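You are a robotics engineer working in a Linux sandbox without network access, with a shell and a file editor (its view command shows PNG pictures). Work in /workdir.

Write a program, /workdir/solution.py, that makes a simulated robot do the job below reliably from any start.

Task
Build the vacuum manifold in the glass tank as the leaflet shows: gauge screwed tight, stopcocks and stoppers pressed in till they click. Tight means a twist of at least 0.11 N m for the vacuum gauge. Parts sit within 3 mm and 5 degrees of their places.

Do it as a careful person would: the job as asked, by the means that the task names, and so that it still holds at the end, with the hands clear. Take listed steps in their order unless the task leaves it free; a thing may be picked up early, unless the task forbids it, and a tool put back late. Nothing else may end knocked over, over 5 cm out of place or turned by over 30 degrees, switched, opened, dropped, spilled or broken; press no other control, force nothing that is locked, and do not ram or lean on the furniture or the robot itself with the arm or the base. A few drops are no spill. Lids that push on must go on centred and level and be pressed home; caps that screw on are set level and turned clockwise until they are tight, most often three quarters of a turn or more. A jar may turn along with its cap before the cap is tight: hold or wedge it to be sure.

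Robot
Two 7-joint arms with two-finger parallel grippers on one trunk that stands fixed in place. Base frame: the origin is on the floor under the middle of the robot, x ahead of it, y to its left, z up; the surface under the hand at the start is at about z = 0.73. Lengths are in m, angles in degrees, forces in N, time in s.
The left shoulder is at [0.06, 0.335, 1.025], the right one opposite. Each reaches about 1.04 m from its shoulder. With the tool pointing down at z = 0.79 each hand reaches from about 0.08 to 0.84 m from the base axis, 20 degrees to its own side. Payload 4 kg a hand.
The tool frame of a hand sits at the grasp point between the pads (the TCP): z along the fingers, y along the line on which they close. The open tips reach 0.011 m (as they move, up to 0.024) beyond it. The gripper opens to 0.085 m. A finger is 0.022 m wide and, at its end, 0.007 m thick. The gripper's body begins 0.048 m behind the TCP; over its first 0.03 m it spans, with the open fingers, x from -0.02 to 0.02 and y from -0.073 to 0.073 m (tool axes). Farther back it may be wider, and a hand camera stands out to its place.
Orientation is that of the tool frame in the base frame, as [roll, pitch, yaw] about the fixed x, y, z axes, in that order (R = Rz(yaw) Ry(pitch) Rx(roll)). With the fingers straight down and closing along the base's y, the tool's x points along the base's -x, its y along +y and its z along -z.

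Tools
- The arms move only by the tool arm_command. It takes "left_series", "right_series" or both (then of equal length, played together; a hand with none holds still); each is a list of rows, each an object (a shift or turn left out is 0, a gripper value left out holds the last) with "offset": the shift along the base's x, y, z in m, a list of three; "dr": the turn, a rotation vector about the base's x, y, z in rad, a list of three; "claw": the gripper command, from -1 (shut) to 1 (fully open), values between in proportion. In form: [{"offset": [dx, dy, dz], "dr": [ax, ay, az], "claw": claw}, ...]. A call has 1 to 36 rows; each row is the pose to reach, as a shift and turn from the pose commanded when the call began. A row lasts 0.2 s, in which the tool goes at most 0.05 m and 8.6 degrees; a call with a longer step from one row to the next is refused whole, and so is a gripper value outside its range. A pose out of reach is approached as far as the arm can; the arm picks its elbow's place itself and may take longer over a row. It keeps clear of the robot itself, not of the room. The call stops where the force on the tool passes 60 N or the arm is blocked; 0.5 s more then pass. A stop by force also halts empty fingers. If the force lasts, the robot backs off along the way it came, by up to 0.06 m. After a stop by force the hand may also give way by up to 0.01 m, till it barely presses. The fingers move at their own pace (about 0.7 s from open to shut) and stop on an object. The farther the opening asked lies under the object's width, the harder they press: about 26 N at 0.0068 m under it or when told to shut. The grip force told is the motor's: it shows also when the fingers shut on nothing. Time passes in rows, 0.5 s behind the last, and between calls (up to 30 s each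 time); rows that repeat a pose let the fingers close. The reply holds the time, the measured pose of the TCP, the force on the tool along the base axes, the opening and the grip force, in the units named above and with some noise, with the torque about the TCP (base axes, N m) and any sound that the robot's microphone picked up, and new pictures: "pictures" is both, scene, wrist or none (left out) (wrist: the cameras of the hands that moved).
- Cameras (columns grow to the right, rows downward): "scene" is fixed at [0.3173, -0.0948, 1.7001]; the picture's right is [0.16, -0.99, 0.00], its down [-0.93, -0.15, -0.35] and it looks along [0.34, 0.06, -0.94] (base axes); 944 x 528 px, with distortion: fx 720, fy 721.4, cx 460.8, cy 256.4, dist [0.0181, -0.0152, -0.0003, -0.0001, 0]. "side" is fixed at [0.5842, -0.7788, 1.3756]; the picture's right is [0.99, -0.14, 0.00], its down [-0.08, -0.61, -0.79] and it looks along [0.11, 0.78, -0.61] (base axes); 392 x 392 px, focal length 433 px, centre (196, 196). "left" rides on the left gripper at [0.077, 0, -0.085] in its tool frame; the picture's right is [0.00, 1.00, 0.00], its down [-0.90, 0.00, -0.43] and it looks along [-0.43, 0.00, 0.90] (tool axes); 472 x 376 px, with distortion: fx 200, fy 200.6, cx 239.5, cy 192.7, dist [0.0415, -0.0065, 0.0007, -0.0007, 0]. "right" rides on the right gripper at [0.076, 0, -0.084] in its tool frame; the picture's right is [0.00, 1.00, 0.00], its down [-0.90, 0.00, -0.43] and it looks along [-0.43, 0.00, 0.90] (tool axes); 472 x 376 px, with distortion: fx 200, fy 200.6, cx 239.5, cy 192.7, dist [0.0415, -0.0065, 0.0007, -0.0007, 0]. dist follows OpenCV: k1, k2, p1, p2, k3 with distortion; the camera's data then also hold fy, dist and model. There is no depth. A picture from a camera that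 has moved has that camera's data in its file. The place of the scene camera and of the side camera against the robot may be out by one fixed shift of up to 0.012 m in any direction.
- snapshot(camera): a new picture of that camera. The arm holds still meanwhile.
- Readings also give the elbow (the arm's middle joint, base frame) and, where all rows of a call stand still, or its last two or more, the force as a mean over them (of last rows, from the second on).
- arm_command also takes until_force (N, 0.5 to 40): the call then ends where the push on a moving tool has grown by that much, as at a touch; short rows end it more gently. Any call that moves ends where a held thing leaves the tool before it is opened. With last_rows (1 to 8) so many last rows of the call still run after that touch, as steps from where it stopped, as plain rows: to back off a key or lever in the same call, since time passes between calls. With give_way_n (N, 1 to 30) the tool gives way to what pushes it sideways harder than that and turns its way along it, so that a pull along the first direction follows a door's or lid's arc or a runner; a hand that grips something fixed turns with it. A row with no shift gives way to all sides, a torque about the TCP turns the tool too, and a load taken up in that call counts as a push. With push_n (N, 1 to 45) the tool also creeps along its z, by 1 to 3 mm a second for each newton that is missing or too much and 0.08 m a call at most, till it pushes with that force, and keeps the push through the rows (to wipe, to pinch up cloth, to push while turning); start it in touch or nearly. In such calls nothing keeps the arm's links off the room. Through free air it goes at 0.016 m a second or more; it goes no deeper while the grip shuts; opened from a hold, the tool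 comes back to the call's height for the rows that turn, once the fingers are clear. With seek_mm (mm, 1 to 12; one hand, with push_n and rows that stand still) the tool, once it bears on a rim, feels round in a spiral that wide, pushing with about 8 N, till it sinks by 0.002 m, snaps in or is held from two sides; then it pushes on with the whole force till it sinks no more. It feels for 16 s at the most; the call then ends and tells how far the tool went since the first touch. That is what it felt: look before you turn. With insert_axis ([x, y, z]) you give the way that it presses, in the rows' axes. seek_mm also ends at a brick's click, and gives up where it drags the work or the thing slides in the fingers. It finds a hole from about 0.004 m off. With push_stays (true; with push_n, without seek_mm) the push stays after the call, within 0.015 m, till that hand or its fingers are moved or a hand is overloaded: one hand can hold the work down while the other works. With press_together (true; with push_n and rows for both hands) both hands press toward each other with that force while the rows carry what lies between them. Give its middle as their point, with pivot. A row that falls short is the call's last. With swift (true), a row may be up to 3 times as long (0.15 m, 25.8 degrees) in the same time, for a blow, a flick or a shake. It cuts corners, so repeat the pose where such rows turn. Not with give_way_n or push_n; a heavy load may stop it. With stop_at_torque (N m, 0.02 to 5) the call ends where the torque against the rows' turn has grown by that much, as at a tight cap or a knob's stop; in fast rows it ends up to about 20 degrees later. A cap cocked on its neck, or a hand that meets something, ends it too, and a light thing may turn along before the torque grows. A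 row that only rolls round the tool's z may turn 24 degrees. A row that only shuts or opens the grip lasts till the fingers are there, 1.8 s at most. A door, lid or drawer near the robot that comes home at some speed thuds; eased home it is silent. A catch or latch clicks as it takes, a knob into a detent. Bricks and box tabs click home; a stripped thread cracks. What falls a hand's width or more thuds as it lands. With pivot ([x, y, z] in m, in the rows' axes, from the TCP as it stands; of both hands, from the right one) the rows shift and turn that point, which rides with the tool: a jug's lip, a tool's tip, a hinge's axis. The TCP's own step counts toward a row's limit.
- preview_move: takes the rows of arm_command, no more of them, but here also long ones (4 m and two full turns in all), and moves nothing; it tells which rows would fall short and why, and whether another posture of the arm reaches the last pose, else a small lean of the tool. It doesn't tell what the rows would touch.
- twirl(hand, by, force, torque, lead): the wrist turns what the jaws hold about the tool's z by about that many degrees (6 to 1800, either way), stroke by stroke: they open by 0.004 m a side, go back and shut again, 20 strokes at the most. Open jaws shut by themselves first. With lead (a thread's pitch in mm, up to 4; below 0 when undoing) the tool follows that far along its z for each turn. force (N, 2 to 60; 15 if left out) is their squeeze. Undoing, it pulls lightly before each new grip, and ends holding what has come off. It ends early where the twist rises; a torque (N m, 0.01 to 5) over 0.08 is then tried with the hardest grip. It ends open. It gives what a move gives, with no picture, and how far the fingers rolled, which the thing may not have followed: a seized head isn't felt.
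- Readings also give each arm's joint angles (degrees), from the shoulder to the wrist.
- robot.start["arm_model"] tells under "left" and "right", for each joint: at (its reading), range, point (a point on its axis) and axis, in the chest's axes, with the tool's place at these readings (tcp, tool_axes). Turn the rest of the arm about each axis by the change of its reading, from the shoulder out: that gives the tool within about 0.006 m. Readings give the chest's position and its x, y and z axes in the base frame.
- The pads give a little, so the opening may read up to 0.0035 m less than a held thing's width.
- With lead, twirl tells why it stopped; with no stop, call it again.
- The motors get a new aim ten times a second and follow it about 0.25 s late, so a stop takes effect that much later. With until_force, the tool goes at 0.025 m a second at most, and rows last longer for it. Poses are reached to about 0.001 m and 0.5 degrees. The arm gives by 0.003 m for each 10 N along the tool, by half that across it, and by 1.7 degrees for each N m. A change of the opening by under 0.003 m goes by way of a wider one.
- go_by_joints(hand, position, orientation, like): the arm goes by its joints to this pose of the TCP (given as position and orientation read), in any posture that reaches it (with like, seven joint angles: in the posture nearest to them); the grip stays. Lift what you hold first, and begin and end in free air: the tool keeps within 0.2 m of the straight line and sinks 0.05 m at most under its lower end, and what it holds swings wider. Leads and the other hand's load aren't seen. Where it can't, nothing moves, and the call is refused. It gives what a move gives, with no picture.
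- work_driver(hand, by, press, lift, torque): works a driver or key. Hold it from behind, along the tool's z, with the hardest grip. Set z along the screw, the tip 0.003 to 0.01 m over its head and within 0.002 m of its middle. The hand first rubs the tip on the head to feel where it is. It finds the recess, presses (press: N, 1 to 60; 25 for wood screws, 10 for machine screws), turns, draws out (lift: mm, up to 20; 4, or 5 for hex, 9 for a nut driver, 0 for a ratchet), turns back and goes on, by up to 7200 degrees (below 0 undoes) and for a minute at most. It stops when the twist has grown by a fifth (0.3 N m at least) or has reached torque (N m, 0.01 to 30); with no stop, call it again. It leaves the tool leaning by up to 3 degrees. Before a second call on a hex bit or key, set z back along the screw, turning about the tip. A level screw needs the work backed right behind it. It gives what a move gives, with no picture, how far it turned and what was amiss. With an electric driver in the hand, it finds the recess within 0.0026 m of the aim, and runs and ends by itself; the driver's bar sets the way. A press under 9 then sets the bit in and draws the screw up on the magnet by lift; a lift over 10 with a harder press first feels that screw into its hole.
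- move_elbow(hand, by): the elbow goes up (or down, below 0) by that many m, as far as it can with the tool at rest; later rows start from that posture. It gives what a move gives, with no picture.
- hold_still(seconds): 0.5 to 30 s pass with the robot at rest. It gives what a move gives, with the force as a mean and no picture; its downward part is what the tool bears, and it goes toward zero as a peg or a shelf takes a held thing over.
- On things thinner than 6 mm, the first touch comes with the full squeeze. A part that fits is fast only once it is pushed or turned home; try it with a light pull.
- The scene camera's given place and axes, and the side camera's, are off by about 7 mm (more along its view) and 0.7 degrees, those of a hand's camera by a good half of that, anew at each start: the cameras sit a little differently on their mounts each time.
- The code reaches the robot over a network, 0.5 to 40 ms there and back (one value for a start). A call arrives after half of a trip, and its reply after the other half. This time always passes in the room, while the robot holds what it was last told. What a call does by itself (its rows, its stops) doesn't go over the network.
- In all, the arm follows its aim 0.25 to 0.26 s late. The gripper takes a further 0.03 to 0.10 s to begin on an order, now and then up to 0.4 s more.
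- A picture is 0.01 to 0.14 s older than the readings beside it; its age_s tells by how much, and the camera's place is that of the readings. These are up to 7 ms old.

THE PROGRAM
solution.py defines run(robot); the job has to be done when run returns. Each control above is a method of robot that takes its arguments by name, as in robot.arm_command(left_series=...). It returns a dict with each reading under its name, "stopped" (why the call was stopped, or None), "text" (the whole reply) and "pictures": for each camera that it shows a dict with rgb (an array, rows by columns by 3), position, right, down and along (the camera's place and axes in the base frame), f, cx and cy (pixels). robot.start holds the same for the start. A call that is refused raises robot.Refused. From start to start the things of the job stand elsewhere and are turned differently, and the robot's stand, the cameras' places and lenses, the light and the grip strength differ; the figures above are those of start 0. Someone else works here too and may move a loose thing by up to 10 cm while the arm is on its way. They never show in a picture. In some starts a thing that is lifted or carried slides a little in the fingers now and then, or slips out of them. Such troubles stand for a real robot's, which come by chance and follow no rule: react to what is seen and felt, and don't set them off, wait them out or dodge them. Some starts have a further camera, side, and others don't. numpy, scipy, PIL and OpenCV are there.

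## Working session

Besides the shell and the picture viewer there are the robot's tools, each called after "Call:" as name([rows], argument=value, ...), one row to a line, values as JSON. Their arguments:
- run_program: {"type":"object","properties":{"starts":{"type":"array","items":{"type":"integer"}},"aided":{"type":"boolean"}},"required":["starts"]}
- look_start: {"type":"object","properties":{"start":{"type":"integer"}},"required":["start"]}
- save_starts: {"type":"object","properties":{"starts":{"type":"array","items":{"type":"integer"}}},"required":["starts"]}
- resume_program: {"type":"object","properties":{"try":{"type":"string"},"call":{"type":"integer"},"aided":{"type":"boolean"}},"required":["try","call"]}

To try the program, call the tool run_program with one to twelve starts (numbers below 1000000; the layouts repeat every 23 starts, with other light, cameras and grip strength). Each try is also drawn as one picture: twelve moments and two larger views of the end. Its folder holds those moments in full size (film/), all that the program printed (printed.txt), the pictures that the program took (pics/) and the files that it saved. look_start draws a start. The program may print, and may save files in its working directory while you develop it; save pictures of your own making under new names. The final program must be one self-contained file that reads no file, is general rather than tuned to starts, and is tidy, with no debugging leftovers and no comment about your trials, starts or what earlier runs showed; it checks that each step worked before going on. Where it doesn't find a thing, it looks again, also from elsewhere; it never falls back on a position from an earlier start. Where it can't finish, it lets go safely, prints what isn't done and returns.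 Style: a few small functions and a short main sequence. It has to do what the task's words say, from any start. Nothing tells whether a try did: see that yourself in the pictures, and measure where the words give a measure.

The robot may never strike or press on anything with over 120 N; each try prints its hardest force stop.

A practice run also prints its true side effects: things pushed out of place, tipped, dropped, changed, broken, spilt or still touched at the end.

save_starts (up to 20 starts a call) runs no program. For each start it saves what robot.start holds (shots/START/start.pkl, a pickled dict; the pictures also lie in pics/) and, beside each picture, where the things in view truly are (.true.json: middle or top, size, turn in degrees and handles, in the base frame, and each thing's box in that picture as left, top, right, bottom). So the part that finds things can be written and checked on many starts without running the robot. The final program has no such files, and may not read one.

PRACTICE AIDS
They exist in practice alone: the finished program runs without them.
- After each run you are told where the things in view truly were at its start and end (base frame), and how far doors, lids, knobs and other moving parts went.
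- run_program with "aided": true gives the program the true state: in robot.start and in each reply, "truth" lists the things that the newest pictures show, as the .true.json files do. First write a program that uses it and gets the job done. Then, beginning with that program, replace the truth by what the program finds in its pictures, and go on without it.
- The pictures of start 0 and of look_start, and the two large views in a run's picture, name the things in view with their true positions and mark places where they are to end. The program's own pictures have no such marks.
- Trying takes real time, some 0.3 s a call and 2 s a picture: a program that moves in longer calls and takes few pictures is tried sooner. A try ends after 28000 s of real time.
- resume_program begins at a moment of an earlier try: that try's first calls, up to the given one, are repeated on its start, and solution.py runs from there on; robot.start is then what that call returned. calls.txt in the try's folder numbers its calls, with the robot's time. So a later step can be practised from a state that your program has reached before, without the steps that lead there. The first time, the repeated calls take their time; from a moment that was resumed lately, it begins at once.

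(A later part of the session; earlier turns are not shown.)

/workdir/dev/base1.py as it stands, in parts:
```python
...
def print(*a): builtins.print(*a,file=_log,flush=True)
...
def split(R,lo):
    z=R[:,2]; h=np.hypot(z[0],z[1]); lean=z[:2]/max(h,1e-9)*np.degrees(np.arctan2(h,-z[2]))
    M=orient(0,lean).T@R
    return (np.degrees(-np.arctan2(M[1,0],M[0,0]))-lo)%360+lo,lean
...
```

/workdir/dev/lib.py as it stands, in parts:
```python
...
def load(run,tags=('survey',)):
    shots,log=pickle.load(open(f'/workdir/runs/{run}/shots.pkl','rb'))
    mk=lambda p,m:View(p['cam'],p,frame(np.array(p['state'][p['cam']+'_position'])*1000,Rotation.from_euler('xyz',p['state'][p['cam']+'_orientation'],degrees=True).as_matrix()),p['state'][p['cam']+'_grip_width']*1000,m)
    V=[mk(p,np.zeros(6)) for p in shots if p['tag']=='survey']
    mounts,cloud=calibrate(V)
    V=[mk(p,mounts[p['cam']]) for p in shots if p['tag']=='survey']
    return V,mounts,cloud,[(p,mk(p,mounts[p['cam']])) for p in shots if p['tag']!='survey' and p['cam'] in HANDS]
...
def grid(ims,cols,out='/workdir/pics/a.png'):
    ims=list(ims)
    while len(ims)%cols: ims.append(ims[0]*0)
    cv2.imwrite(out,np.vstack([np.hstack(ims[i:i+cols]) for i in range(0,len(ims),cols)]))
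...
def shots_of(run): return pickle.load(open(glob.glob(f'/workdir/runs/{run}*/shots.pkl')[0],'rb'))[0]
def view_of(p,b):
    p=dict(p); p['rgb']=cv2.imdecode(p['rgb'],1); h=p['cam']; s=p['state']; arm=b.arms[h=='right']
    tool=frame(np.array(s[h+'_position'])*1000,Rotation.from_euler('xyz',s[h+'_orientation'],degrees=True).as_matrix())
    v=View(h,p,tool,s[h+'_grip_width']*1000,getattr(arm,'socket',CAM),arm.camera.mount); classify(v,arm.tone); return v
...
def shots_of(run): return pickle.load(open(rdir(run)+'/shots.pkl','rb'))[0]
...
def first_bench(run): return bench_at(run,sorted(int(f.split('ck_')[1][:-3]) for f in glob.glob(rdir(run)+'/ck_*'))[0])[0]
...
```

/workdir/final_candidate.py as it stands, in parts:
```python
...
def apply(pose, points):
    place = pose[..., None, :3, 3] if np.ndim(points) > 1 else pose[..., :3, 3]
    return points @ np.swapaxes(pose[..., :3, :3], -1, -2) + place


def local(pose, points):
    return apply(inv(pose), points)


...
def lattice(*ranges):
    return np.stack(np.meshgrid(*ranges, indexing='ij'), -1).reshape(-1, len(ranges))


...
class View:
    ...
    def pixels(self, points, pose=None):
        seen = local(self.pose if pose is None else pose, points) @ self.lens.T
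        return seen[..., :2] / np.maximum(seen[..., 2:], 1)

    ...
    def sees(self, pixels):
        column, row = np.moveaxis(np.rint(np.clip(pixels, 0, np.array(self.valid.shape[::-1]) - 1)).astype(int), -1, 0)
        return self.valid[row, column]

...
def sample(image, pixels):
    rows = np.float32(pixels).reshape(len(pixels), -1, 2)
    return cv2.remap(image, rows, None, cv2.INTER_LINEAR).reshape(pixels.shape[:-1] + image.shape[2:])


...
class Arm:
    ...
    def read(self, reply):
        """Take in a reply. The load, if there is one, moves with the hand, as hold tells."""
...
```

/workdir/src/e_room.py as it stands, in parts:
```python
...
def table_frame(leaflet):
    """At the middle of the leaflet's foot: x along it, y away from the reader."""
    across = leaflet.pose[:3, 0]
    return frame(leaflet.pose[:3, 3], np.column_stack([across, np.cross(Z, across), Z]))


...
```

```bash
cd /workdir; awk -F'[][ ]' '$2>=77 && $2<=135' runs/040_start11/log.txt | cut -c1-210; ls runs/040_start11 runs/040_start11/film
```

```text
[77 142] MOVE stopper [754.6 101.6 739.3] 0 left 7.8 lean 8 open 39.8 39.8 to (None, array([566.3, 381.6, 730. ]), 0)
[78 162]    l arm 10 p [751.9 102.4 850.7] w 39.6 F [0.4, 0.0, 0.5] Mz 0.02 q [ 14  63 -10  37   8  71   9] el 1.21
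[79 162]   snap 27 left
[79 162]    seen * stopper 0.73 was 0.84 [0.8 0.  0. ] 0.0 T[-0.3  0.4 -0.3] tilt 0
[80 166]    l arm 5 until_force=7 p [753.6 102.9 787.8] w 39.6 F [0.3, 0.0, 0.5] Mz 0.03
[81 166]   snap 28 left
[81 166]    seen * stopper 0.69 was 0.84 [0.  0.1 0. ] 0.0 T[-0.4  0.3 -0.3] tilt 0
[82 167]    l arm 3 p [753.  102.7 775.1] w 39.6 F [-0.4, 0.4, 0.3] Mz 0.0
[83 168]    l arm 5 until_force=4 p [753.4 102.9 760.2] w 39.6 F [-0.1, -0.4, 0.2] Mz 0.01
[84 170]    l arm 1 p [753.4 102.9 760.4] w 17.7 F [0.4, -0.2, 0.6] Mz 0.01
[85 171]    l arm 3 p [752.7 102.5 780. ] w 17.7 F [-0.1, -0.3, 0.0] Mz -0.01
[86 175]    l arm 19 p [566.7 379.6 858.8] w 17.7 F [-0.3, 0.8, 0.2] Mz 0.01 q [ 12  38  21  90  -6  52 -81] el 1.35
[87 175]   snap 29 left
[87 175]    hold stopper 0.71 change [0.  0.  0.1] [-0.  -0.1 -0. ] was T[ 0.3 -0.   0.3] tilt 0 is T[ 0.3 -0.   0.3] tilt 0
[88 179]    l arm 5 until_force=7 p [566.6 379.8 789.1] w 17.7 F [-0.1, 0.5, -0.1] Mz 0.01
[89 179]   snap 30 left
[89 179]    hold stopper 0.75 change [0.  0.  0.1] [ 0. -0. -0.] was T[ 0.4 -0.1  0.1] tilt 0 is T[ 0.4 -0.1  0.1] tilt 0
[90 180]    l arm 3 until_force=7 p [566.3 378.4 766.5] w 17.7 F [-0.1, 0.2, 0.9] Mz 0.0
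[90 180]    aim stopper [566.3 381.6 730. ] 0
[91 181]    l arm 2 p [566.2 379.3 763. ] w 17.7 F [-0.4, 0.5, 0.1] Mz 0.03
[92 183]    l arm 10 until_force=2.5 p [566.5 379.3 755.4] w 17.7 F [0.5, -0.1, 1.2] Mz -0.04 q [  9  48  17  94  -8  38 -81] el 1.3 stopped in row 9 (left hand): the force on the tool changed 
[92 183]    left -5.1 off [0.2 0.1] 0
[93 184]    l arm 1 p [566.5 379.2 755.3] w 39.6 F [0.1, 0.1, 0.5] Mz 0.01 heard: thud
[94 186]    l arm 5 p [566.3 379.6 800.4] w 39.6 F [0.6, -0.9, 0.3] Mz -0.01
[95 186]   snap 31 left
[97 193]    l arm 29 p [563.4 347.4 858.5] w 39.6 F [0.1, -0.1, -0.3] Mz -0.02 q [18 44 -7 97 57 64 57] el 1.32
[98 193]   snap 32 left
[100 197]    l arm 17 p [562.4 359.7 862.3] w 39.6 F [-0.4, 0.6, -0.4] Mz 0.0 q [ 10  31   5 107  26  31 -34] el 1.39
[101 200]    l arm 17 p [559.6 372.  859.2] w 39.6 F [-0.2, 0.1, -0.7] Mz 0.01 q [-14  30   0 110 -34  27 -81] el 1.39
[102 200]   snap 33 left
[104 203]    l arm 11 p [549.2 348.9 852. ] w 39.6 F [-0.2, -1.1, 0.0] Mz -0.01 q [ -2  36   0  93   0  49 -52] el 1.36
[105 203]   snap 34 left
[107 206]    l arm 10 p [522.2 352.6 862.4] w 39.6 F [0.1, 0.7, 1.0] Mz 0.0 q [ 10  32  -2 104  32  46 -27] el 1.38
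[108 206]   snap 35 left
[110 210]    l arm 16 p [534.5 408.5 935.7] w 39.6 F [0.5, 0.0, -0.4] Mz 0.03 q [-49  36 -21  97 -38  59 -25] el 1.36
[111 210]   snap 36 left
[111 210] CHECKPOINT 111
[112 210] MOVE rack [497.7 254.6 769.8] 0 left 1.1 lean 0 open 36 36 to seat
[113 217]    l arm 15 p [498.2 254.1 849.1] w 35.6 F [0.0, 0.2, 0.1] Mz -0.03 q [ -3  33 -18 102  14  46  -2] el 1.38
[114 217]   snap 37 left
[114 217]    seen * rack 0.7 was 0.75 [0.2 0.1 0. ] -0.1 T[0.  0.3 0.2] tilt 0 dyaw -0.3
[115 218]    l arm 3 p [497.2 254.8 836.4] w 35.6 F [-0.8, -0.4, 0.1] Mz 0.02
[116 220]    l arm 6 until_force=4 p [498.3 254.9 818.5] w 35.6 F [-0.1, 0.2, 0.5] Mz -0.03
[117 221]    l arm 1 p [498.3 254.9 818.5] w 14.0 F [0.5, 0.4, 0.6] Mz -0.02
[118 222]    l arm 3 p [498.2 254.1 838.3] w 14.0 F [-0.5, 0.1, -0.2] Mz -0.01
[119 228]    l arm 24 p [654.4  88.2 944.2] w 14.0 F [-0.6, 0.3, -1.1] Mz 0.01 q [  7  59 -52  43  42  91 140] el 1.25
[120 228]   snap 38 left
[120 228]    hold rack 0.18 slid 0.47 7.6  change [ 1.8 -0.   0.1] [ 0.  -1.  -0.1] was T[-0.6 -0.1 -2.4] tilt 0 dyaw 0.7 is T[ 1.9 -0.1 -2.3] tilt 0 dyaw 0.6
[120 228]    seen * tank 0.83 was 0.79 [ 0.2 -0.   0. ] -0.2 T[ 0.2 -0.1  0. ] tilt 0 dyaw 0.2
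[120 228]    seen  tube stand 0.4 was 0.51 [0.3 0.7 0. ] -0.1 
[121 232]    l arm 7 until_force=7 p [654.  27. 921.] w 14.0 F [-0.5, 0.3, -0.4] Mz -0.01
[121 232]    aim rack [654.8  27.1 742. ] 0
[122 233]    l arm 3 until_force=7 p [646.9  29.1 923.5] w 14.0 F [0.2, -0.9, -1.2] Mz 0.02
[123 240]    l arm 33 until_force=15 p [654.   27.5 908.5] w 14.0 F [-0.2, 0.6, -1.7] Mz 0.0 q [ 14  64 -50  37  44  90 137] el 1.21
[123 240]    edge [-1.  -0.4 -6. ] [ 0.4 -0.1 -0.1]
[124 244]    l arm 16 until_force=4 p [654.6  27.5 834.7] w 14.0 F [-0.2, -0.8, -0.5] Mz -0.03 q [ 12  67 -49  44  44  81 135] el 1.19
[125 246]    l arm 7 until_force=4 p [655.2  26.9 834. ] w 14.0 F [0.2, -1.0, 0.1] Mz 0.01 stopped in row 5 (left hand): the force on the tool changed 
[126 248]    l arm 6 push_n=3 give_way_n=1 p [655.2  26.9 834. ] w 14.0 F [0.2, 1.1, 2.8] Mz -0.04
[127 249]    l arm 6 until_force=4 p [654.8  26.9 834. ] w 14.0 F [-0.4, 0.3, 0.4] Mz -0.04 stopped in row 4 (left hand): the force on the tool changed 
[128 250]    l arm 6 push_n=3 give_way_n=1 p [655.   25.9 833.7] w 14.0 F [-0.1, 1.1, 2.3] Mz 0.04
[128 250]    left 3.2 off [ 0.4 -1.2] 0
[129 256]    l arm 24 p [655.2  26.5 922.6] w 14.0 F [-0.5, -0.4, -0.9] Mz 0.02 q [ 15  63 -49  35  42  91 138] el 1.22
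[129 256] TROUBLE the rack did not go in
[130 260]    l arm 17 p [ 388.9  569.9 1006.4] w 14.0 F [-0.4, 0.0, -0.7] Mz 0.02 q [-65  20 -40  94  14  69 106] el 1.42
[132 264]    r arm 17 p [530.9  20.4 898.4] w 85.1 F [0.5, -0.7, 0.1] Mz -0.02 q [ 51  33  22  96 -24  32 -30] el 1.38
[133 264]   snap 39 right
[135 266]    r arm 9 p [489.3  63.1 895.1] w 85.1 F [0.3, 1.4, -0.4] Mz 0.0 q [63 36 21 91  4 38 -5] el 1.36
runs/040_start11:
calls.txt
ck_111.gz
ck_475.gz
ck_587.gz
ck_695.gz
ck_807.gz
ck_911.gz
film
film.png
log.txt
pics
printed.txt
shots.pkl
solution.py

runs/040_start11/film:
00_0s.png
01_38s.png
02_86s.png
03_168s.png
04_246s.png
05_347s.png
06_483s.png
07_672s.png
08_930s.png
09_1092s.png
10_1276s.png
11_1465s.png
```

```bash
cd /workdir; cat > dev/t80.py <<'E'
exec(open('/workdir/dev/lib.py').read())
S=shots_of('040_start11')
grid([cv2.imdecode(S[i]['rgb'],1) for i in (29,30,31,32,37,38)],3)
b=first_bench('040_start11'); print(b.things[0].pose, table_frame(b.things[0]))
print(local(table_frame(b.things[0]),np.array([566.3,381.6,730])))
E
python3 dev/t80.py; sed -n '/^def table_frame/,/^class Relief/p' src/e_room.py;  awk -F'[][ ]' '$2>=215 && $2<=235 || $2>=335 && $2<=360' runs/040_start11/log.txt | cut -c1-210
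```

```text
[[  0.02   0.5   -0.87 794.21]
 [ -1.     0.01  -0.01  95.2 ]
 [  0.     0.87   0.5  730.  ]
 [  0.     0.     0.     1.  ]] [[  0.02   1.     0.   794.21]
 [ -1.     0.02   0.    95.2 ]
 [  0.    -0.     1.   730.  ]
 [  0.     0.     0.     1.  ]]
[-289.95 -223.37    0.  ]
def table_frame(leaflet):
    """At the middle of the leaflet's foot: x along it, y away from the reader."""
    across = leaflet.pose[:3, 0]
    return frame(leaflet.pose[:3, 3], np.column_stack([across, np.cross(Z, across), Z]))


def table_points(leaflet, step):
    """Points on the table and a little beyond it, but for those under the leaflet."""
    points = lattice(spread(-TABLE_HALF - 50, TABLE_HALF + 50, step), spread(-380, 190, step), [15])
    return apply(table_frame(leaflet), points[(points[:, 1] < -5) | (np.abs(points[:, 0]) > 225)])


def surroundings(leaflet):
    """Heights for a Relief: the wall behind the table, and that with room for other people's things beside it."""
    cells = lattice(*map(np.arange, Relief.SIZE), [0]) * Relief.STEP + [*Relief.CORNER, 0]
    across, back, _ = local(table_frame(leaflet), cells).T
    out, wall = np.abs(across) - TABLE_HALF, TABLE + 2000 * (back > 205)
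    beside = wall + 160 * ramp(out, 20, 60) + 180 * ramp(out, 110, 200) * (cells[:, 0] > 530)
    return wall.reshape(Relief.SIZE), beside.reshape(Relief.SIZE)


class Relief:
[215 386]   snap 65 right
[217 391]    r arm 21 p [522.3 408.1 860.2] w 85.1 F [0.5, 0.3, 0.3] Mz 0.0 q [  36   80  -61   29   30   48 -110] el 1.1
[218 391]   snap 66 right
[220 395]    r arm 20 p [606.2 161.1 847.7] w 85.1 F [-0.3, 0.0, 0.3] Mz 0.0 q [ -1  81 -80  74  67  39  19] el 1.09
[221 395]   snap 67 right
[223 398]    r arm 11 p [620.5 205.9 859.3] w 85.1 F [-0.7, -0.4, 0.0] Mz -0.01 q [ 24  74 -73  47  75  68  75] el 1.15
[224 398]   snap 68 right
[226 401]    r arm 7 p [466.  378.4 874.4] w 85.1 F [0.6, -0.1, 0.2] Mz -0.04
[227 401]   snap 69 right
[228 412]    r arm 26 p [ 392.7 -569.5 1005.1] w 85.1 F [0.1, -0.3, 0.2] Mz -0.02 q [-83  49 -95  93  49  91  14] el 1.3
[229 417]    r go_ 0 p [ 392.9 -569.2 1005.3] w 85.1 F [-0.1, -0.6, 0.2] Mz -0.02
[230 420]    l arm 15 p [654.7  86.5 943.1] w 14.0 F [0.3, -0.9, -1.3] Mz 0.02 q [  7  59 -50  42  41  91 141] el 1.25
[231 420]   snap 70 left
[231 420]    hold rack 0.19 slid 0.51 4.3  change [ 0.9 -0.   0.1] [ 0.  -1.9 -0. ] was T[ 0.3 -0.6 -2.3] tilt 0 dyaw 0.2 is T[ 2.6 -0.6 -2.2] tilt 0 dyaw 0.2
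[231 420]    seen * tank -0.0 was 0.79 [3.2 0.6 0. ] 0.3 T[ 26.  -10.7   0. ] tilt 0 dyaw -1.1
[231 420]    seen  tube stand 0.35 was 0.51 [0.1 0.5 0. ] -0.1 
[231 420] TROUBLE the tank was not where it had been
[232 424]    l arm 15 p [ 390.8  571.5 1005. ] w 14.0 F [0.2, 0.3, -0.3] Mz 0.01 q [-66  21 -41  94  14  70 106] el 1.42
[234 428]    r arm 17 p [590.9  -6.8 859.4] w 85.1 F [-0.8, 0.6, -0.8] Mz 0.01 q [ 19  41 -20  90  27  30 -22] el 1.34
[235 428]   snap 71 right
[336 559]    r arm 20 p [589.4 358.8 845.9] w 85.1 F [-1.0, 0.5, 0.6] Mz -0.02 q [53 62  1 56 -2 15  1] el 1.22
[337 559]   snap 104 right
[339 563]    r arm 15 p [ 408.6 -161.5  846.4] w 85.1 F [0.5, 0.5, -0.5] Mz -0.03 q [ 15  28 -14 113  11  40  43] el 1.4
[340 563]   snap 105 right
[341 572]    r arm 13 p [ 390.4 -570.8 1003.3] w 85.1 F [-0.6, 0.3, 0.1] Mz 0.03 q [-31  16   6  95  -2  68  61] el 1.43
[342 575]    l arm 15 p [682.9 115.7 944.7] w 14.0 F [-0.6, -1.3, -1.2] Mz 0.02 q [  6  61 -50  36  42  93 146] el 1.23
[343 575]   snap 106 left
[343 575]    hold rack 0.21 slid 0.48 4.2  change [0.9 0.  0.1] [ 0.  -1.8  0. ] was T[-0.4  0.3 -3. ] tilt 0 dyaw -0.3 is T[ 1.8  0.3 -2.8] tilt 0 dyaw -0.3
[343 575]    seen * tank 0.93 was 0.67 [0.1 0.5 0. ] -0.2 T[ 0.5 -0.4  0. ] tilt 0 dyaw 0.1
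[344 581]    l arm 10 until_force=7 p [683.   17.8 921. ] w 14.0 F [0.1, 0.0, -0.8] Mz -0.01 q [ 21  69 -46  16  43  99 147] el 1.18
[344 581]    aim rack [683.5  17.4 742. ] 0
[345 582]    l arm 3 until_force=7 p [675.1  20.7 922.9] w 14.0 F [-0.3, 0.0, -0.3] Mz 0.04
[346 589]    l arm 32 until_force=15 p [682.7  16.7 909.4] w 14.0 F [0.2, 0.1, -2.0] Mz 0.0 q [ 20  69 -48  20  44  96 145] el 1.18
[346 589]    edge [ 1.1 -0.1 -5.1] [-0.2 -0.3 -0.2]
[347 593]    l arm 16 until_force=4 p [683.   17.8 834.3] w 14.0 F [0.7, -0.3, -1.4] Mz 0.01 q [ 17  72 -47  30  44  86 141] el 1.16
[348 594]    l arm 6 until_force=4 p [683.8  17.8 834. ] w 14.0 F [0.4, 0.3, 0.2] Mz -0.02 stopped in row 5 (left hand): the force on the tool changed 
[349 596]    l arm 6 push_n=3 give_way_n=1 p [683.8  17.8 833.9] w 14.0 F [0.6, 0.4, 3.1] Mz 0.02
[350 598]    l arm 6 until_force=4 p [683.7  17.9 833.9] w 14.0 F [0.0, -0.7, 0.9] Mz -0.02 stopped in row 5 (left hand): the force on the tool changed 
[351 600]    l arm 6 push_n=3 give_way_n=1 p [683.2  18.3 834. ] w 14.0 F [-0.3, 0.9, 2.3] Mz -0.01
[351 600]    left 3.5 off [-0.   0.9] 0
[352 605]    l arm 25 p [670.4  22.8 923. ] w 14.4 F [0.0, -2.8, -1.3] Mz -0.07 q [ 18  66 -47  25  41  95 144] el 1.2
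[352 605] TROUBLE the rack did not go in
[353 607]    l arm 17 p [602.7 163.5 940.5] w 0.1 F [0.9, -0.5, 1.3] Mz 0.0 q [ -5  48 -49  66  35  79 116] el 1.31 stopped in row 6 (left hand): the held thing left the tool; the commanded pose is now the meas
[353 607] TROUBLE the rack slipped out of the fingers
[355 610]    l arm 13 p [542.  115.3 855.7] w 0.1 F [1.1, 0.4, 0.0] Mz 0.02 q [42 48 -8 90 56 68  6] el 1.3
[356 610]   snap 107 left
[358 613]    l arm 14 p [532.5  97.9 855.4] w 0.1 F [-0.3, 1.0, 0.0] Mz 0.01 q [ 56  48  11  88  41  61 -85] el 1.3
[359 613]   snap 108 left
```

View /workdir/pics/a.png

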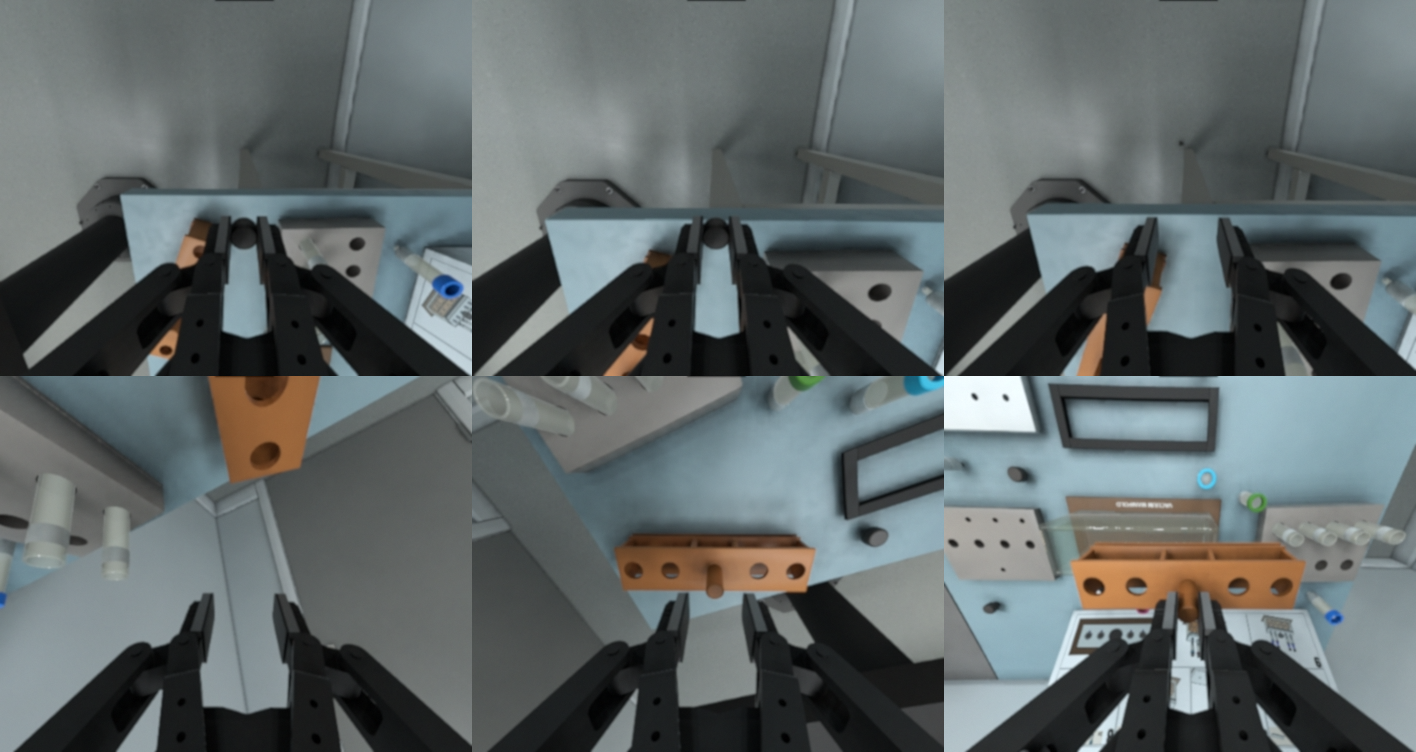

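```bash
cd /workdir; sed -n '1,/^def table_frame/p' src/e_room.py; python3 - <<'E'
import json,glob
names=set()
for f in glob.glob('/workdir/shots/*/pics/*.true.json'):
    for t in json.load(open(f))['things']: names.add(t['name'])
print(names)
E
ls -d runs/*/ck_* | awk -F/ '{print $2}' | sort -u | tr '\n' ' '
```

```text
# ---------------------------------------------------------------- what is in the way

LEAFLET = Hull([Solid(False, np.array([0, 177, -3]), np.array([213, 173, 5]), 'white')], [4])
TABLE_HALF = 345
NEVER = 1000


def shown(views, points, colour):
    """How far the views that see each of the points show this class of colour there."""
    seen = np.array([view.sees(view.pixels(points)) for view in views])
    values = np.array([sample(view.classes, view.pixels(points))[:, CLASSES.index(colour)] for view in views])
    return np.sum(values * seen, 0) / np.maximum(seen.sum(0), 1) / 255


def find_leaflet(views, cloud):
    """The leaning plane that holds the most features; its sides are where the table shows again."""
    points = cloud[(cloud[:, 2] > TABLE + 15) & (cloud[:, 2] < TABLE + 400) & (norm(cloud[:, :2]) < 1200)]
    a, b, c = points[np.random.default_rng(0).integers(len(points), size=(3, 600))]
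    normals = unit(np.cross(b - a, c - a))
    near = np.abs(np.einsum('kij,kj->ki', points - a[:, None], normals)) < 4
    points = points[near[np.argmax(near.sum(1) * (np.abs(np.abs(normals[:, 2]) - 0.5) < 0.3))]]
    middle = points.mean(0)
    normal = np.linalg.svd(points - middle, full_matrices=False)[2][2]
    across = unit(np.cross(Z, normal * np.sign(normal[2])))
    up = np.cross(normal * np.sign(normal[2]), across)
    pose = frame(middle - up * (middle[2] - TABLE) / up[2], np.column_stack([across, up, np.cross(across, up)]))
    steps = np.arange(-300, 301)
    table = shown(views, apply(pose, lattice(steps, [12], [0])), 'table')
    beside = np.convolve(table, np.r_[np.ones(25), -np.ones(25), np.zeros(370), -np.ones(25), np.ones(25)], 'same')
    return Thing('leaflet', shifted(pose, across * steps[240 + np.argmax(beside[240:-240])]), LEAFLET)


def table_frame(leaflet):
{'manifold cover', 'manifold tank', 'stopcock', 'tank gasket', 'purple cartridge', 'orange cartridge', 'yellow cartridge', 'collecting tube', 'vacuum gauge', 'collecting rack', 'green cartridge', 'cartridge stopper'}
022_start6 023_start6 024_start6 025_start6 028_start6 030_start6 031_start6 032_start1 032_start3 032_start9 033_start1 033_start12 033_start16 033_start3 033_start8 033_start9 034_start1 034_start10 034_start12 034_start16 034_start2 034_start8 035_start0 035_start14 035_start18 035_start4 035_start5 035_start7 038_start17 038_start19 038_start20 038_start21 038_start22 038_start3 039_start14 039_start19 039_start20 039_start4 039_start5 039_start8 040_start11 040_start13 040_start15 040_start37 040_start6 040_start66 040_start9 
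```

```bash
cd /workdir; cat > dev/t81.py <<'E'
exec(open('/workdir/dev/lib.py').read())
runs='035_start0 034_start1 034_start2 038_start3 039_start4 039_start5 040_start6 035_start7 039_start8 040_start9 034_start10 040_start11 034_start12 040_start13 040_start37 040_start15 034_start16 038_start17 035_start18 039_start19 040_start66 038_start21 038_start22'.split()
ims=[]
for run in runs:
  try:
    b=first_bench(run); S=shots_of(run)
    V=[view_of(p,b) for p in S[:20]]
    xs,ys=np.arange(-480,481,3),np.arange(240,-481,-3)
    P=apply(table_frame(b.things[0]),lattice(ys,xs,[0])[:,[1,0,2]])
    col=np.array([np.where(v.sees(v.pixels(P))[:,None],sample(v.rgb,v.pixels(P)),np.nan) for v in V])
    im=np.uint8(np.nan_to_num(np.nanmedian(col,0))).reshape(len(ys),len(xs),3)[...,::-1].copy()
    px=lambda x,y:(int((x+480)/3),int((240-y)/3))
    cv2.rectangle(im,px(-290,-40),px(290,-335),(0,0,255),1)
    cv2.line(im,px(-345,240),px(-345,-480),(0,255,0),1); cv2.line(im,px(345,240),px(345,-480),(0,255,0),1)
    cv2.putText(im,run,(5,15),0,0.5,(255,255,255),1); ims.append(im)
  except Exception as e: print(run,repr(e))
grid(ims,5)
E
python3 -W ignore dev/t81.py
```

```text
035_start0 error("OpenCV(4.12.0) /io/opencv/modules/imgproc/src/imgwarp.cpp:1713: error: (-215:Assertion failed) dst.cols < SHRT_MAX && dst.rows < SHRT_MAX && src.cols < SHRT_MAX && src.rows < SHRT_MAX in function 'remap'\n")
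034_start1 error("OpenCV(4.12.0) /io/opencv/modules/imgproc/src/imgwarp.cpp:1713: error: (-215:Assertion failed) dst.cols < SHRT_MAX && dst.rows < SHRT_MAX && src.cols < SHRT_MAX && src.rows < SHRT_MAX in function 'remap'\n")
034_start2 error("OpenCV(4.12.0) /io/opencv/modules/imgproc/src/imgwarp.cpp:1713: error: (-215:Assertion failed) dst.cols < SHRT_MAX && dst.rows < SHRT_MAX && src.cols < SHRT_MAX && src.rows < SHRT_MAX in function 'remap'\n")
038_start3 error("OpenCV(4.12.0) /io/opencv/modules/imgproc/src/imgwarp.cpp:1713: error: (-215:Assertion failed) dst.cols < SHRT_MAX && dst.rows < SHRT_MAX && src.cols < SHRT_MAX && src.rows < SHRT_MAX in function 'remap'\n")
039_start4 error("OpenCV(4.12.0) /io/opencv/modules/imgproc/src/imgwarp.cpp:1713: error: (-215:Assertion failed) dst.cols < SHRT_MAX && dst.rows < SHRT_MAX && src.cols < SHRT_MAX && src.rows < SHRT_MAX in function 'remap'\n")
039_start5 error("OpenCV(4.12.0) /io/opencv/modules/imgproc/src/imgwarp.cpp:1713: error: (-215:Assertion failed) dst.cols < SHRT_MAX && dst.rows < SHRT_MAX && src.cols < SHRT_MAX && src.rows < SHRT_MAX in function 'remap'\n")
040_start6 error("OpenCV(4.12.0) /io/opencv/modules/imgproc/src/imgwarp.cpp:1713: error: (-215:Assertion failed) dst.cols < SHRT_MAX && dst.rows < SHRT_MAX && src.cols < SHRT_MAX && src.rows < SHRT_MAX in function 'remap'\n")
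035_start7 error("OpenCV(4.12.0) /io/opencv/modules/imgproc/src/imgwarp.cpp:1713: error: (-215:Assertion failed) dst.cols < SHRT_MAX && dst.rows < SHRT_MAX && src.cols < SHRT_MAX && src.rows < SHRT_MAX in function 'remap'\n")
039_start8 error("OpenCV(4.12.0) /io/opencv/modules/imgproc/src/imgwarp.cpp:1713: error: (-215:Assertion failed) dst.cols < SHRT_MAX && dst.rows < SHRT_MAX && src.cols < SHRT_MAX && src.rows < SHRT_MAX in function 'remap'\n")
040_start9 error("OpenCV(4.12.0) /io/opencv/modules/imgproc/src/imgwarp.cpp:1713: error: (-215:Assertion failed) dst.cols < SHRT_MAX && dst.rows < SHRT_MAX && src.cols < SHRT_MAX && src.rows < SHRT_MAX in function 'remap'\n")
034_start10 error("OpenCV(4.12.0) /io/opencv/modules/imgproc/src/imgwarp.cpp:1713: error: (-215:Assertion failed) dst.cols < SHRT_MAX && dst.rows < SHRT_MAX && src.cols < SHRT_MAX && src.rows < SHRT_MAX in function 'remap'\n")
040_start11 error("OpenCV(4.12.0) /io/opencv/modules/imgproc/src/imgwarp.cpp:1713: error: (-215:Assertion failed) dst.cols < SHRT_MAX && dst.rows < SHRT_MAX && src.cols < SHRT_MAX && src.rows < SHRT_MAX in function 'remap'\n")
034_start12 error("OpenCV(4.12.0) /io/opencv/modules/imgproc/src/imgwarp.cpp:1713: error: (-215:Assertion failed) dst.cols < SHRT_MAX && dst.rows < SHRT_MAX && src.cols < SHRT_MAX && src.rows < SHRT_MAX in function 'remap'\n")
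040_start13 error("OpenCV(4.12.0) /io/opencv/modules/imgproc/src/imgwarp.cpp:1713: error: (-215:Assertion failed) dst.cols < SHRT_MAX && dst.rows < SHRT_MAX && src.cols < SHRT_MAX && src.rows < SHRT_MAX in function 'remap'\n")
040_start37 error("OpenCV(4.12.0) /io/opencv/modules/imgproc/src/imgwarp.cpp:1713: error: (-215:Assertion failed) dst.cols < SHRT_MAX && dst.rows < SHRT_MAX && src.cols < SHRT_MAX && src.rows < SHRT_MAX in function 'remap'\n")
040_start15 error("OpenCV(4.12.0) /io/opencv/modules/imgproc/src/imgwarp.cpp:1713: error: (-215:Assertion failed) dst.cols < SHRT_MAX && dst.rows < SHRT_MAX && src.cols < SHRT_MAX && src.rows < SHRT_MAX in function 'remap'\n")
034_start16 error("OpenCV(4.12.0) /io/opencv/modules/imgproc/src/imgwarp.cpp:1713: error: (-215:Assertion failed) dst.cols < SHRT_MAX && dst.rows < SHRT_MAX && src.cols < SHRT_MAX && src.rows < SHRT_MAX in function 'remap'\n")
038_start17 error("OpenCV(4.12.0) /io/opencv/modules/imgproc/src/imgwarp.cpp:1713: error: (-215:Assertion failed) dst.cols < SHRT_MAX && dst.rows < SHRT_MAX && src.cols < SHRT_MAX && src.rows < SHRT_MAX in function 'remap'\n")
035_start18 error("OpenCV(4.12.0) /io/opencv/modules/imgproc/src/imgwarp.cpp:1713: error: (-215:Assertion failed) dst.cols < SHRT_MAX && dst.rows < SHRT_MAX && src.cols < SHRT_MAX && src.rows < SHRT_MAX in function 'remap'\n")
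039_start19 error("OpenCV(4.12.0) /io/opencv/modules/imgproc/src/imgwarp.cpp:1713: error: (-215:Assertion failed) dst.cols < SHRT_MAX && dst.rows < SHRT_MAX && src.cols < SHRT_MAX && src.rows < SHRT_MAX in function 'remap'\n")
040_start66 error("OpenCV(4.12.0) /io/opencv/modules/imgproc/src/imgwarp.cpp:1713: error: (-215:Assertion failed) dst.cols < SHRT_MAX && dst.rows < SHRT_MAX && src.cols < SHRT_MAX && src.rows < SHRT_MAX in function 'remap'\n")
038_start21 error("OpenCV(4.12.0) /io/opencv/modules/imgproc/src/imgwarp.cpp:1713: error: (-215:Assertion failed) dst.cols < SHRT_MAX && dst.rows < SHRT_MAX && src.cols < SHRT_MAX && src.rows < SHRT_MAX in function 'remap'\n")
038_start22 error("OpenCV(4.12.0) /io/opencv/modules/imgproc/src/imgwarp.cpp:1713: error: (-215:Assertion failed) dst.cols < SHRT_MAX && dst.rows < SHRT_MAX && src.cols < SHRT_MAX && src.rows < SHRT_MAX in function 'remap'\n")Traceback (most recent call last):
  File "/workdir/dev/t81.py", line 17, in <module>
    grid(ims,5)
    ~~~~^^^^^^^
  File "<string>", line 40, in grid
    return _nx.concatenate(arrs, 0, dtype=dtype, casting=casting)
           ~~~~~~~~~~~~~~~^^^^^^^^^^^^^^^^^^^^^^^^^^^^^^^^^^^^^^^
ValueError: need at least one array to concatenate
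```

View /workdir/pics/a.png

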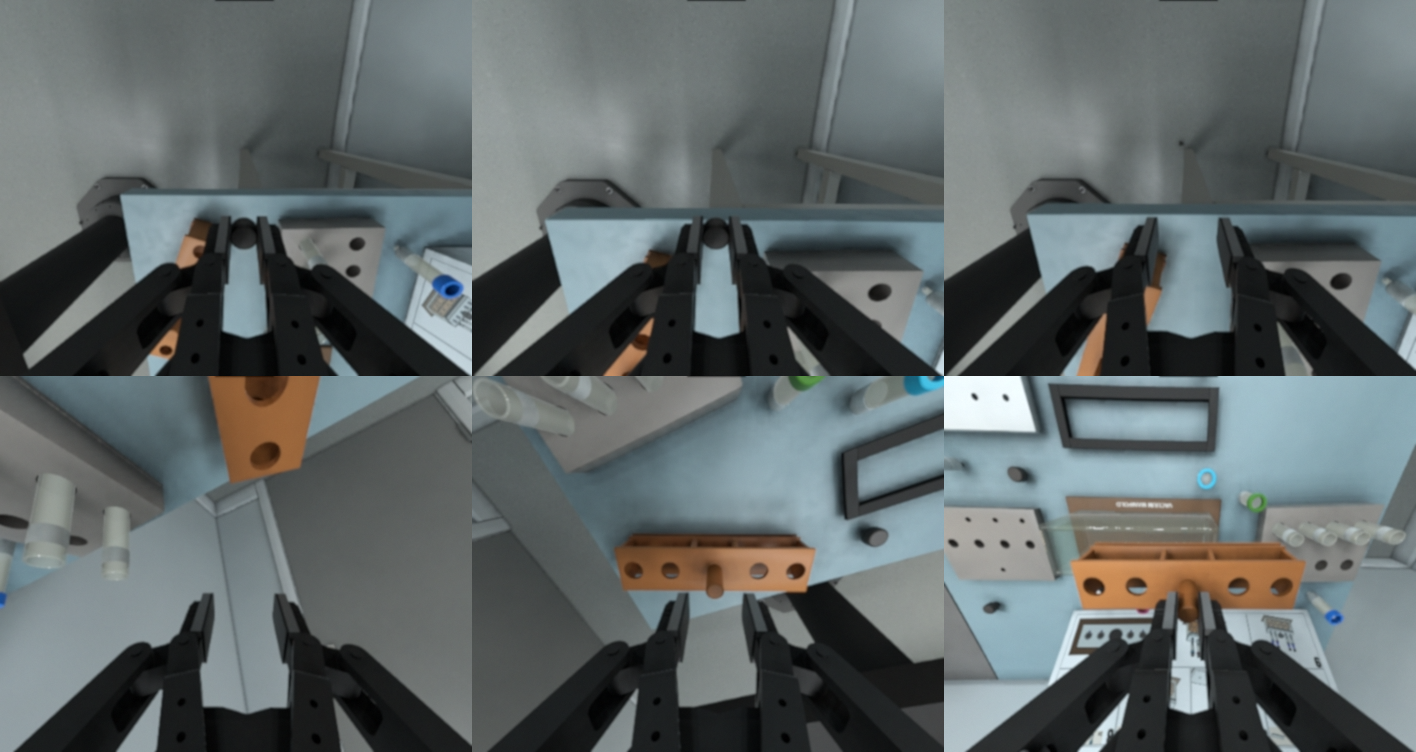

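```bash
cd /workdir; sed -i 's/,481,3)/,481,5)/; s/-481,-3)/-481,-5)/; s/\[\.\.\.,::-1\]\.copy()/[...,::-1].copy(); im=cv2.resize(im,(321,241))/; s/print(run,repr(e))/print(run,repr(e)[:80])/' dev/t81.py; python3 -W ignore dev/t81.py
```

```text
(no output)
```

View /workdir/pics/a.png

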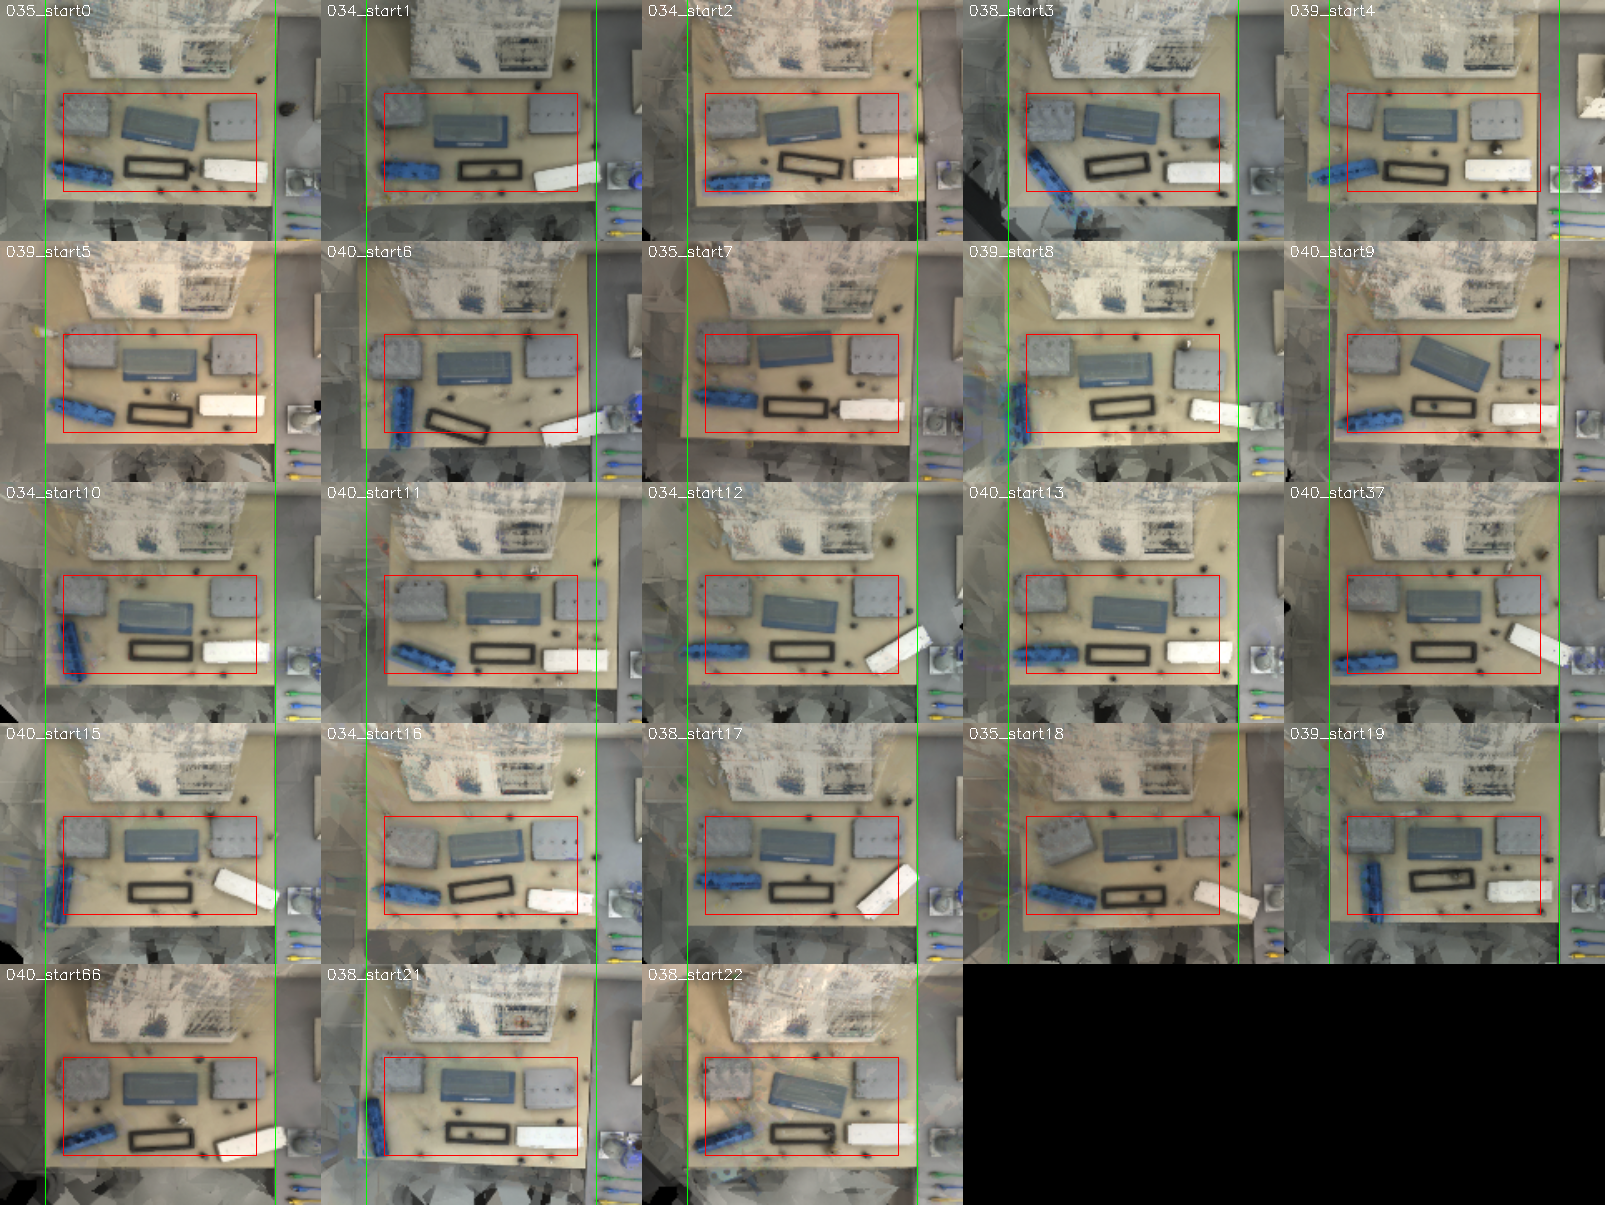

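```bash
cd /workdir; cat src/a_head.py; grep -n "table_frame\|table_points\|surroundings\|things\[0\]\|others\[0\]\|TABLE_HALF" src/*.py dev/debug.py dev/lib.py | cut -c1-170; cat dev/ed.py
```

```text
"""Build the vacuum manifold. Lengths are in mm, angles in degrees, poses are 4 x 4 matrices."""
import contextlib
import copy
import functools
import itertools
import re
from collections import Counter, namedtuple

import cv2
import numpy as np
from numpy.linalg import inv
from scipy import ndimage
from scipy.optimize import least_squares
from scipy.spatial import KDTree
from scipy.spatial.transform import Rotation, Slerp

X, Y, Z = np.eye(3)
HANDS = {'left': 1, 'right': -1}


# ---------------------------------------------------------------- geometry

def norm(v):
    return np.linalg.norm(v, axis=-1)


def unit(v):
    return np.asarray(v, float) / np.maximum(norm(v), 1e-9)[..., None]


def turn(vector):
    return Rotation.from_rotvec(vector, degrees=True).as_matrix()


def turn_of(matrix):
    return Rotation.from_matrix(matrix).as_rotvec(degrees=True)


def frame(place=(0, 0, 0), axes=np.eye(3)):
    pose = np.zeros((*np.broadcast_shapes(np.shape(place)[:-1], np.shape(axes)[:-2]), 4, 4))
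    pose[..., :3, :3], pose[..., :3, 3], pose[..., 3, 3] = axes, place, 1
    return pose


def shifted(pose, by):
    return frame(by) @ pose


def turned(pose, vector, about):
    return frame(about, turn(vector)) @ shifted(pose, -np.asarray(about))


def apply(pose, points):
    place = pose[..., None, :3, 3] if np.ndim(points) > 1 else pose[..., :3, 3]
    return points @ np.swapaxes(pose[..., :3, :3], -1, -2) + place


def local(pose, points):
    return apply(inv(pose), points)


def tilt(pose):
    return np.degrees(np.arccos(np.clip(pose[..., 2, 2], -1, 1)))


def gap(a, b):
    """The shift and the turn that lead from pose a to pose b."""
    return b[..., :3, 3] - a[..., :3, 3], turn_of(b[..., :3, :3] @ np.swapaxes(a[..., :3, :3], -1, -2))


def ramp(value, low, high):
    return np.clip((value - low) / (high - low), 0, 1)


def bearing(v):
    return np.degrees(np.arctan2(v[..., 1], v[..., 0]))


def heading(degrees):
    a = np.radians(degrees)
    return np.stack([np.cos(a), np.sin(a), 0 * a], -1)


def spread(low, high, step):
    return np.linspace(low, high, int(np.ceil(abs(high - low) / step)) + 1)


def lattice(*ranges):
    return np.stack(np.meshgrid(*ranges, indexing='ij'), -1).reshape(-1, len(ranges))

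src/d_find.py:83:        return 1 - 0.2 * ramp(np.abs(local(table_frame(self.known[0]), points)[..., 0]), TABLE_HALF + 5, TABLE_HALF + 30)
src/e_room.py:5:TABLE_HALF = 345
src/e_room.py:34:def table_frame(leaflet):
src/e_room.py:40:def table_points(leaflet, step):
src/e_room.py:42:    points = lattice(spread(-TABLE_HALF - 50, TABLE_HALF + 50, step), spread(-380, 190, step), [15])
src/e_room.py:43:    return apply(table_frame(leaflet), points[(points[:, 1] < -5) | (np.abs(points[:, 0]) > 225)])
src/e_room.py:46:def surroundings(leaflet):
src/e_room.py:49:    across, back, _ = local(table_frame(leaflet), cells).T
src/e_room.py:50:    out, wall = np.abs(across) - TABLE_HALF, TABLE + 2000 * (back > 205)
src/g_look.py:70:        self.wall, self.beside = surroundings(self.things[0])
src/g_look.py:179:                self.search(table_points(self.things[0], 30), [t for t in self.loose() if t.score < 0.5], 2, distance)
src/g_look.py:184:        points = table_points(self.things[0], 30)
src/h_plan.py:104:        leaflet = self.others[0]
src/h_plan.py:105:        spots = apply(table_frame(leaflet), lattice(spread(-290, 290, 8), spread(-335, -40, 8), [0]))
src/j_job.py:27:    for detours in (0, 1, 2, 3)[not direct:1 + 3 * things[0].shape.small]:
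src/j_job.py:34:    return things[0], None
src/j_job.py:141:    obstacles = overhanging(bench, things[0])
src/j_job.py:142:    thing, move = (things[0], None) if obstacles else best_move(bench, things, seat)
dev/debug.py:61:    b, seats, _calls[0] = undump(name, robot); b.wall, b.beside = surroundings(b.things[0]); return b, seats
def sub(p,a,b):
    p='/workdir/src/'+p; s=open(p).read(); assert s.count(a)==1,(p,s.count(a),a); open(p,'w').write(s.replace(a,b))
def between(p,a,b,new):
    p='/workdir/src/'+p; s=open(p).read(); assert s.count(a)==1,(p,s.count(a),a); i=s.index(a); j=s.index(b,i) if b else len(s); open(p,'w').write(s[:i]+new+s[j:])
```

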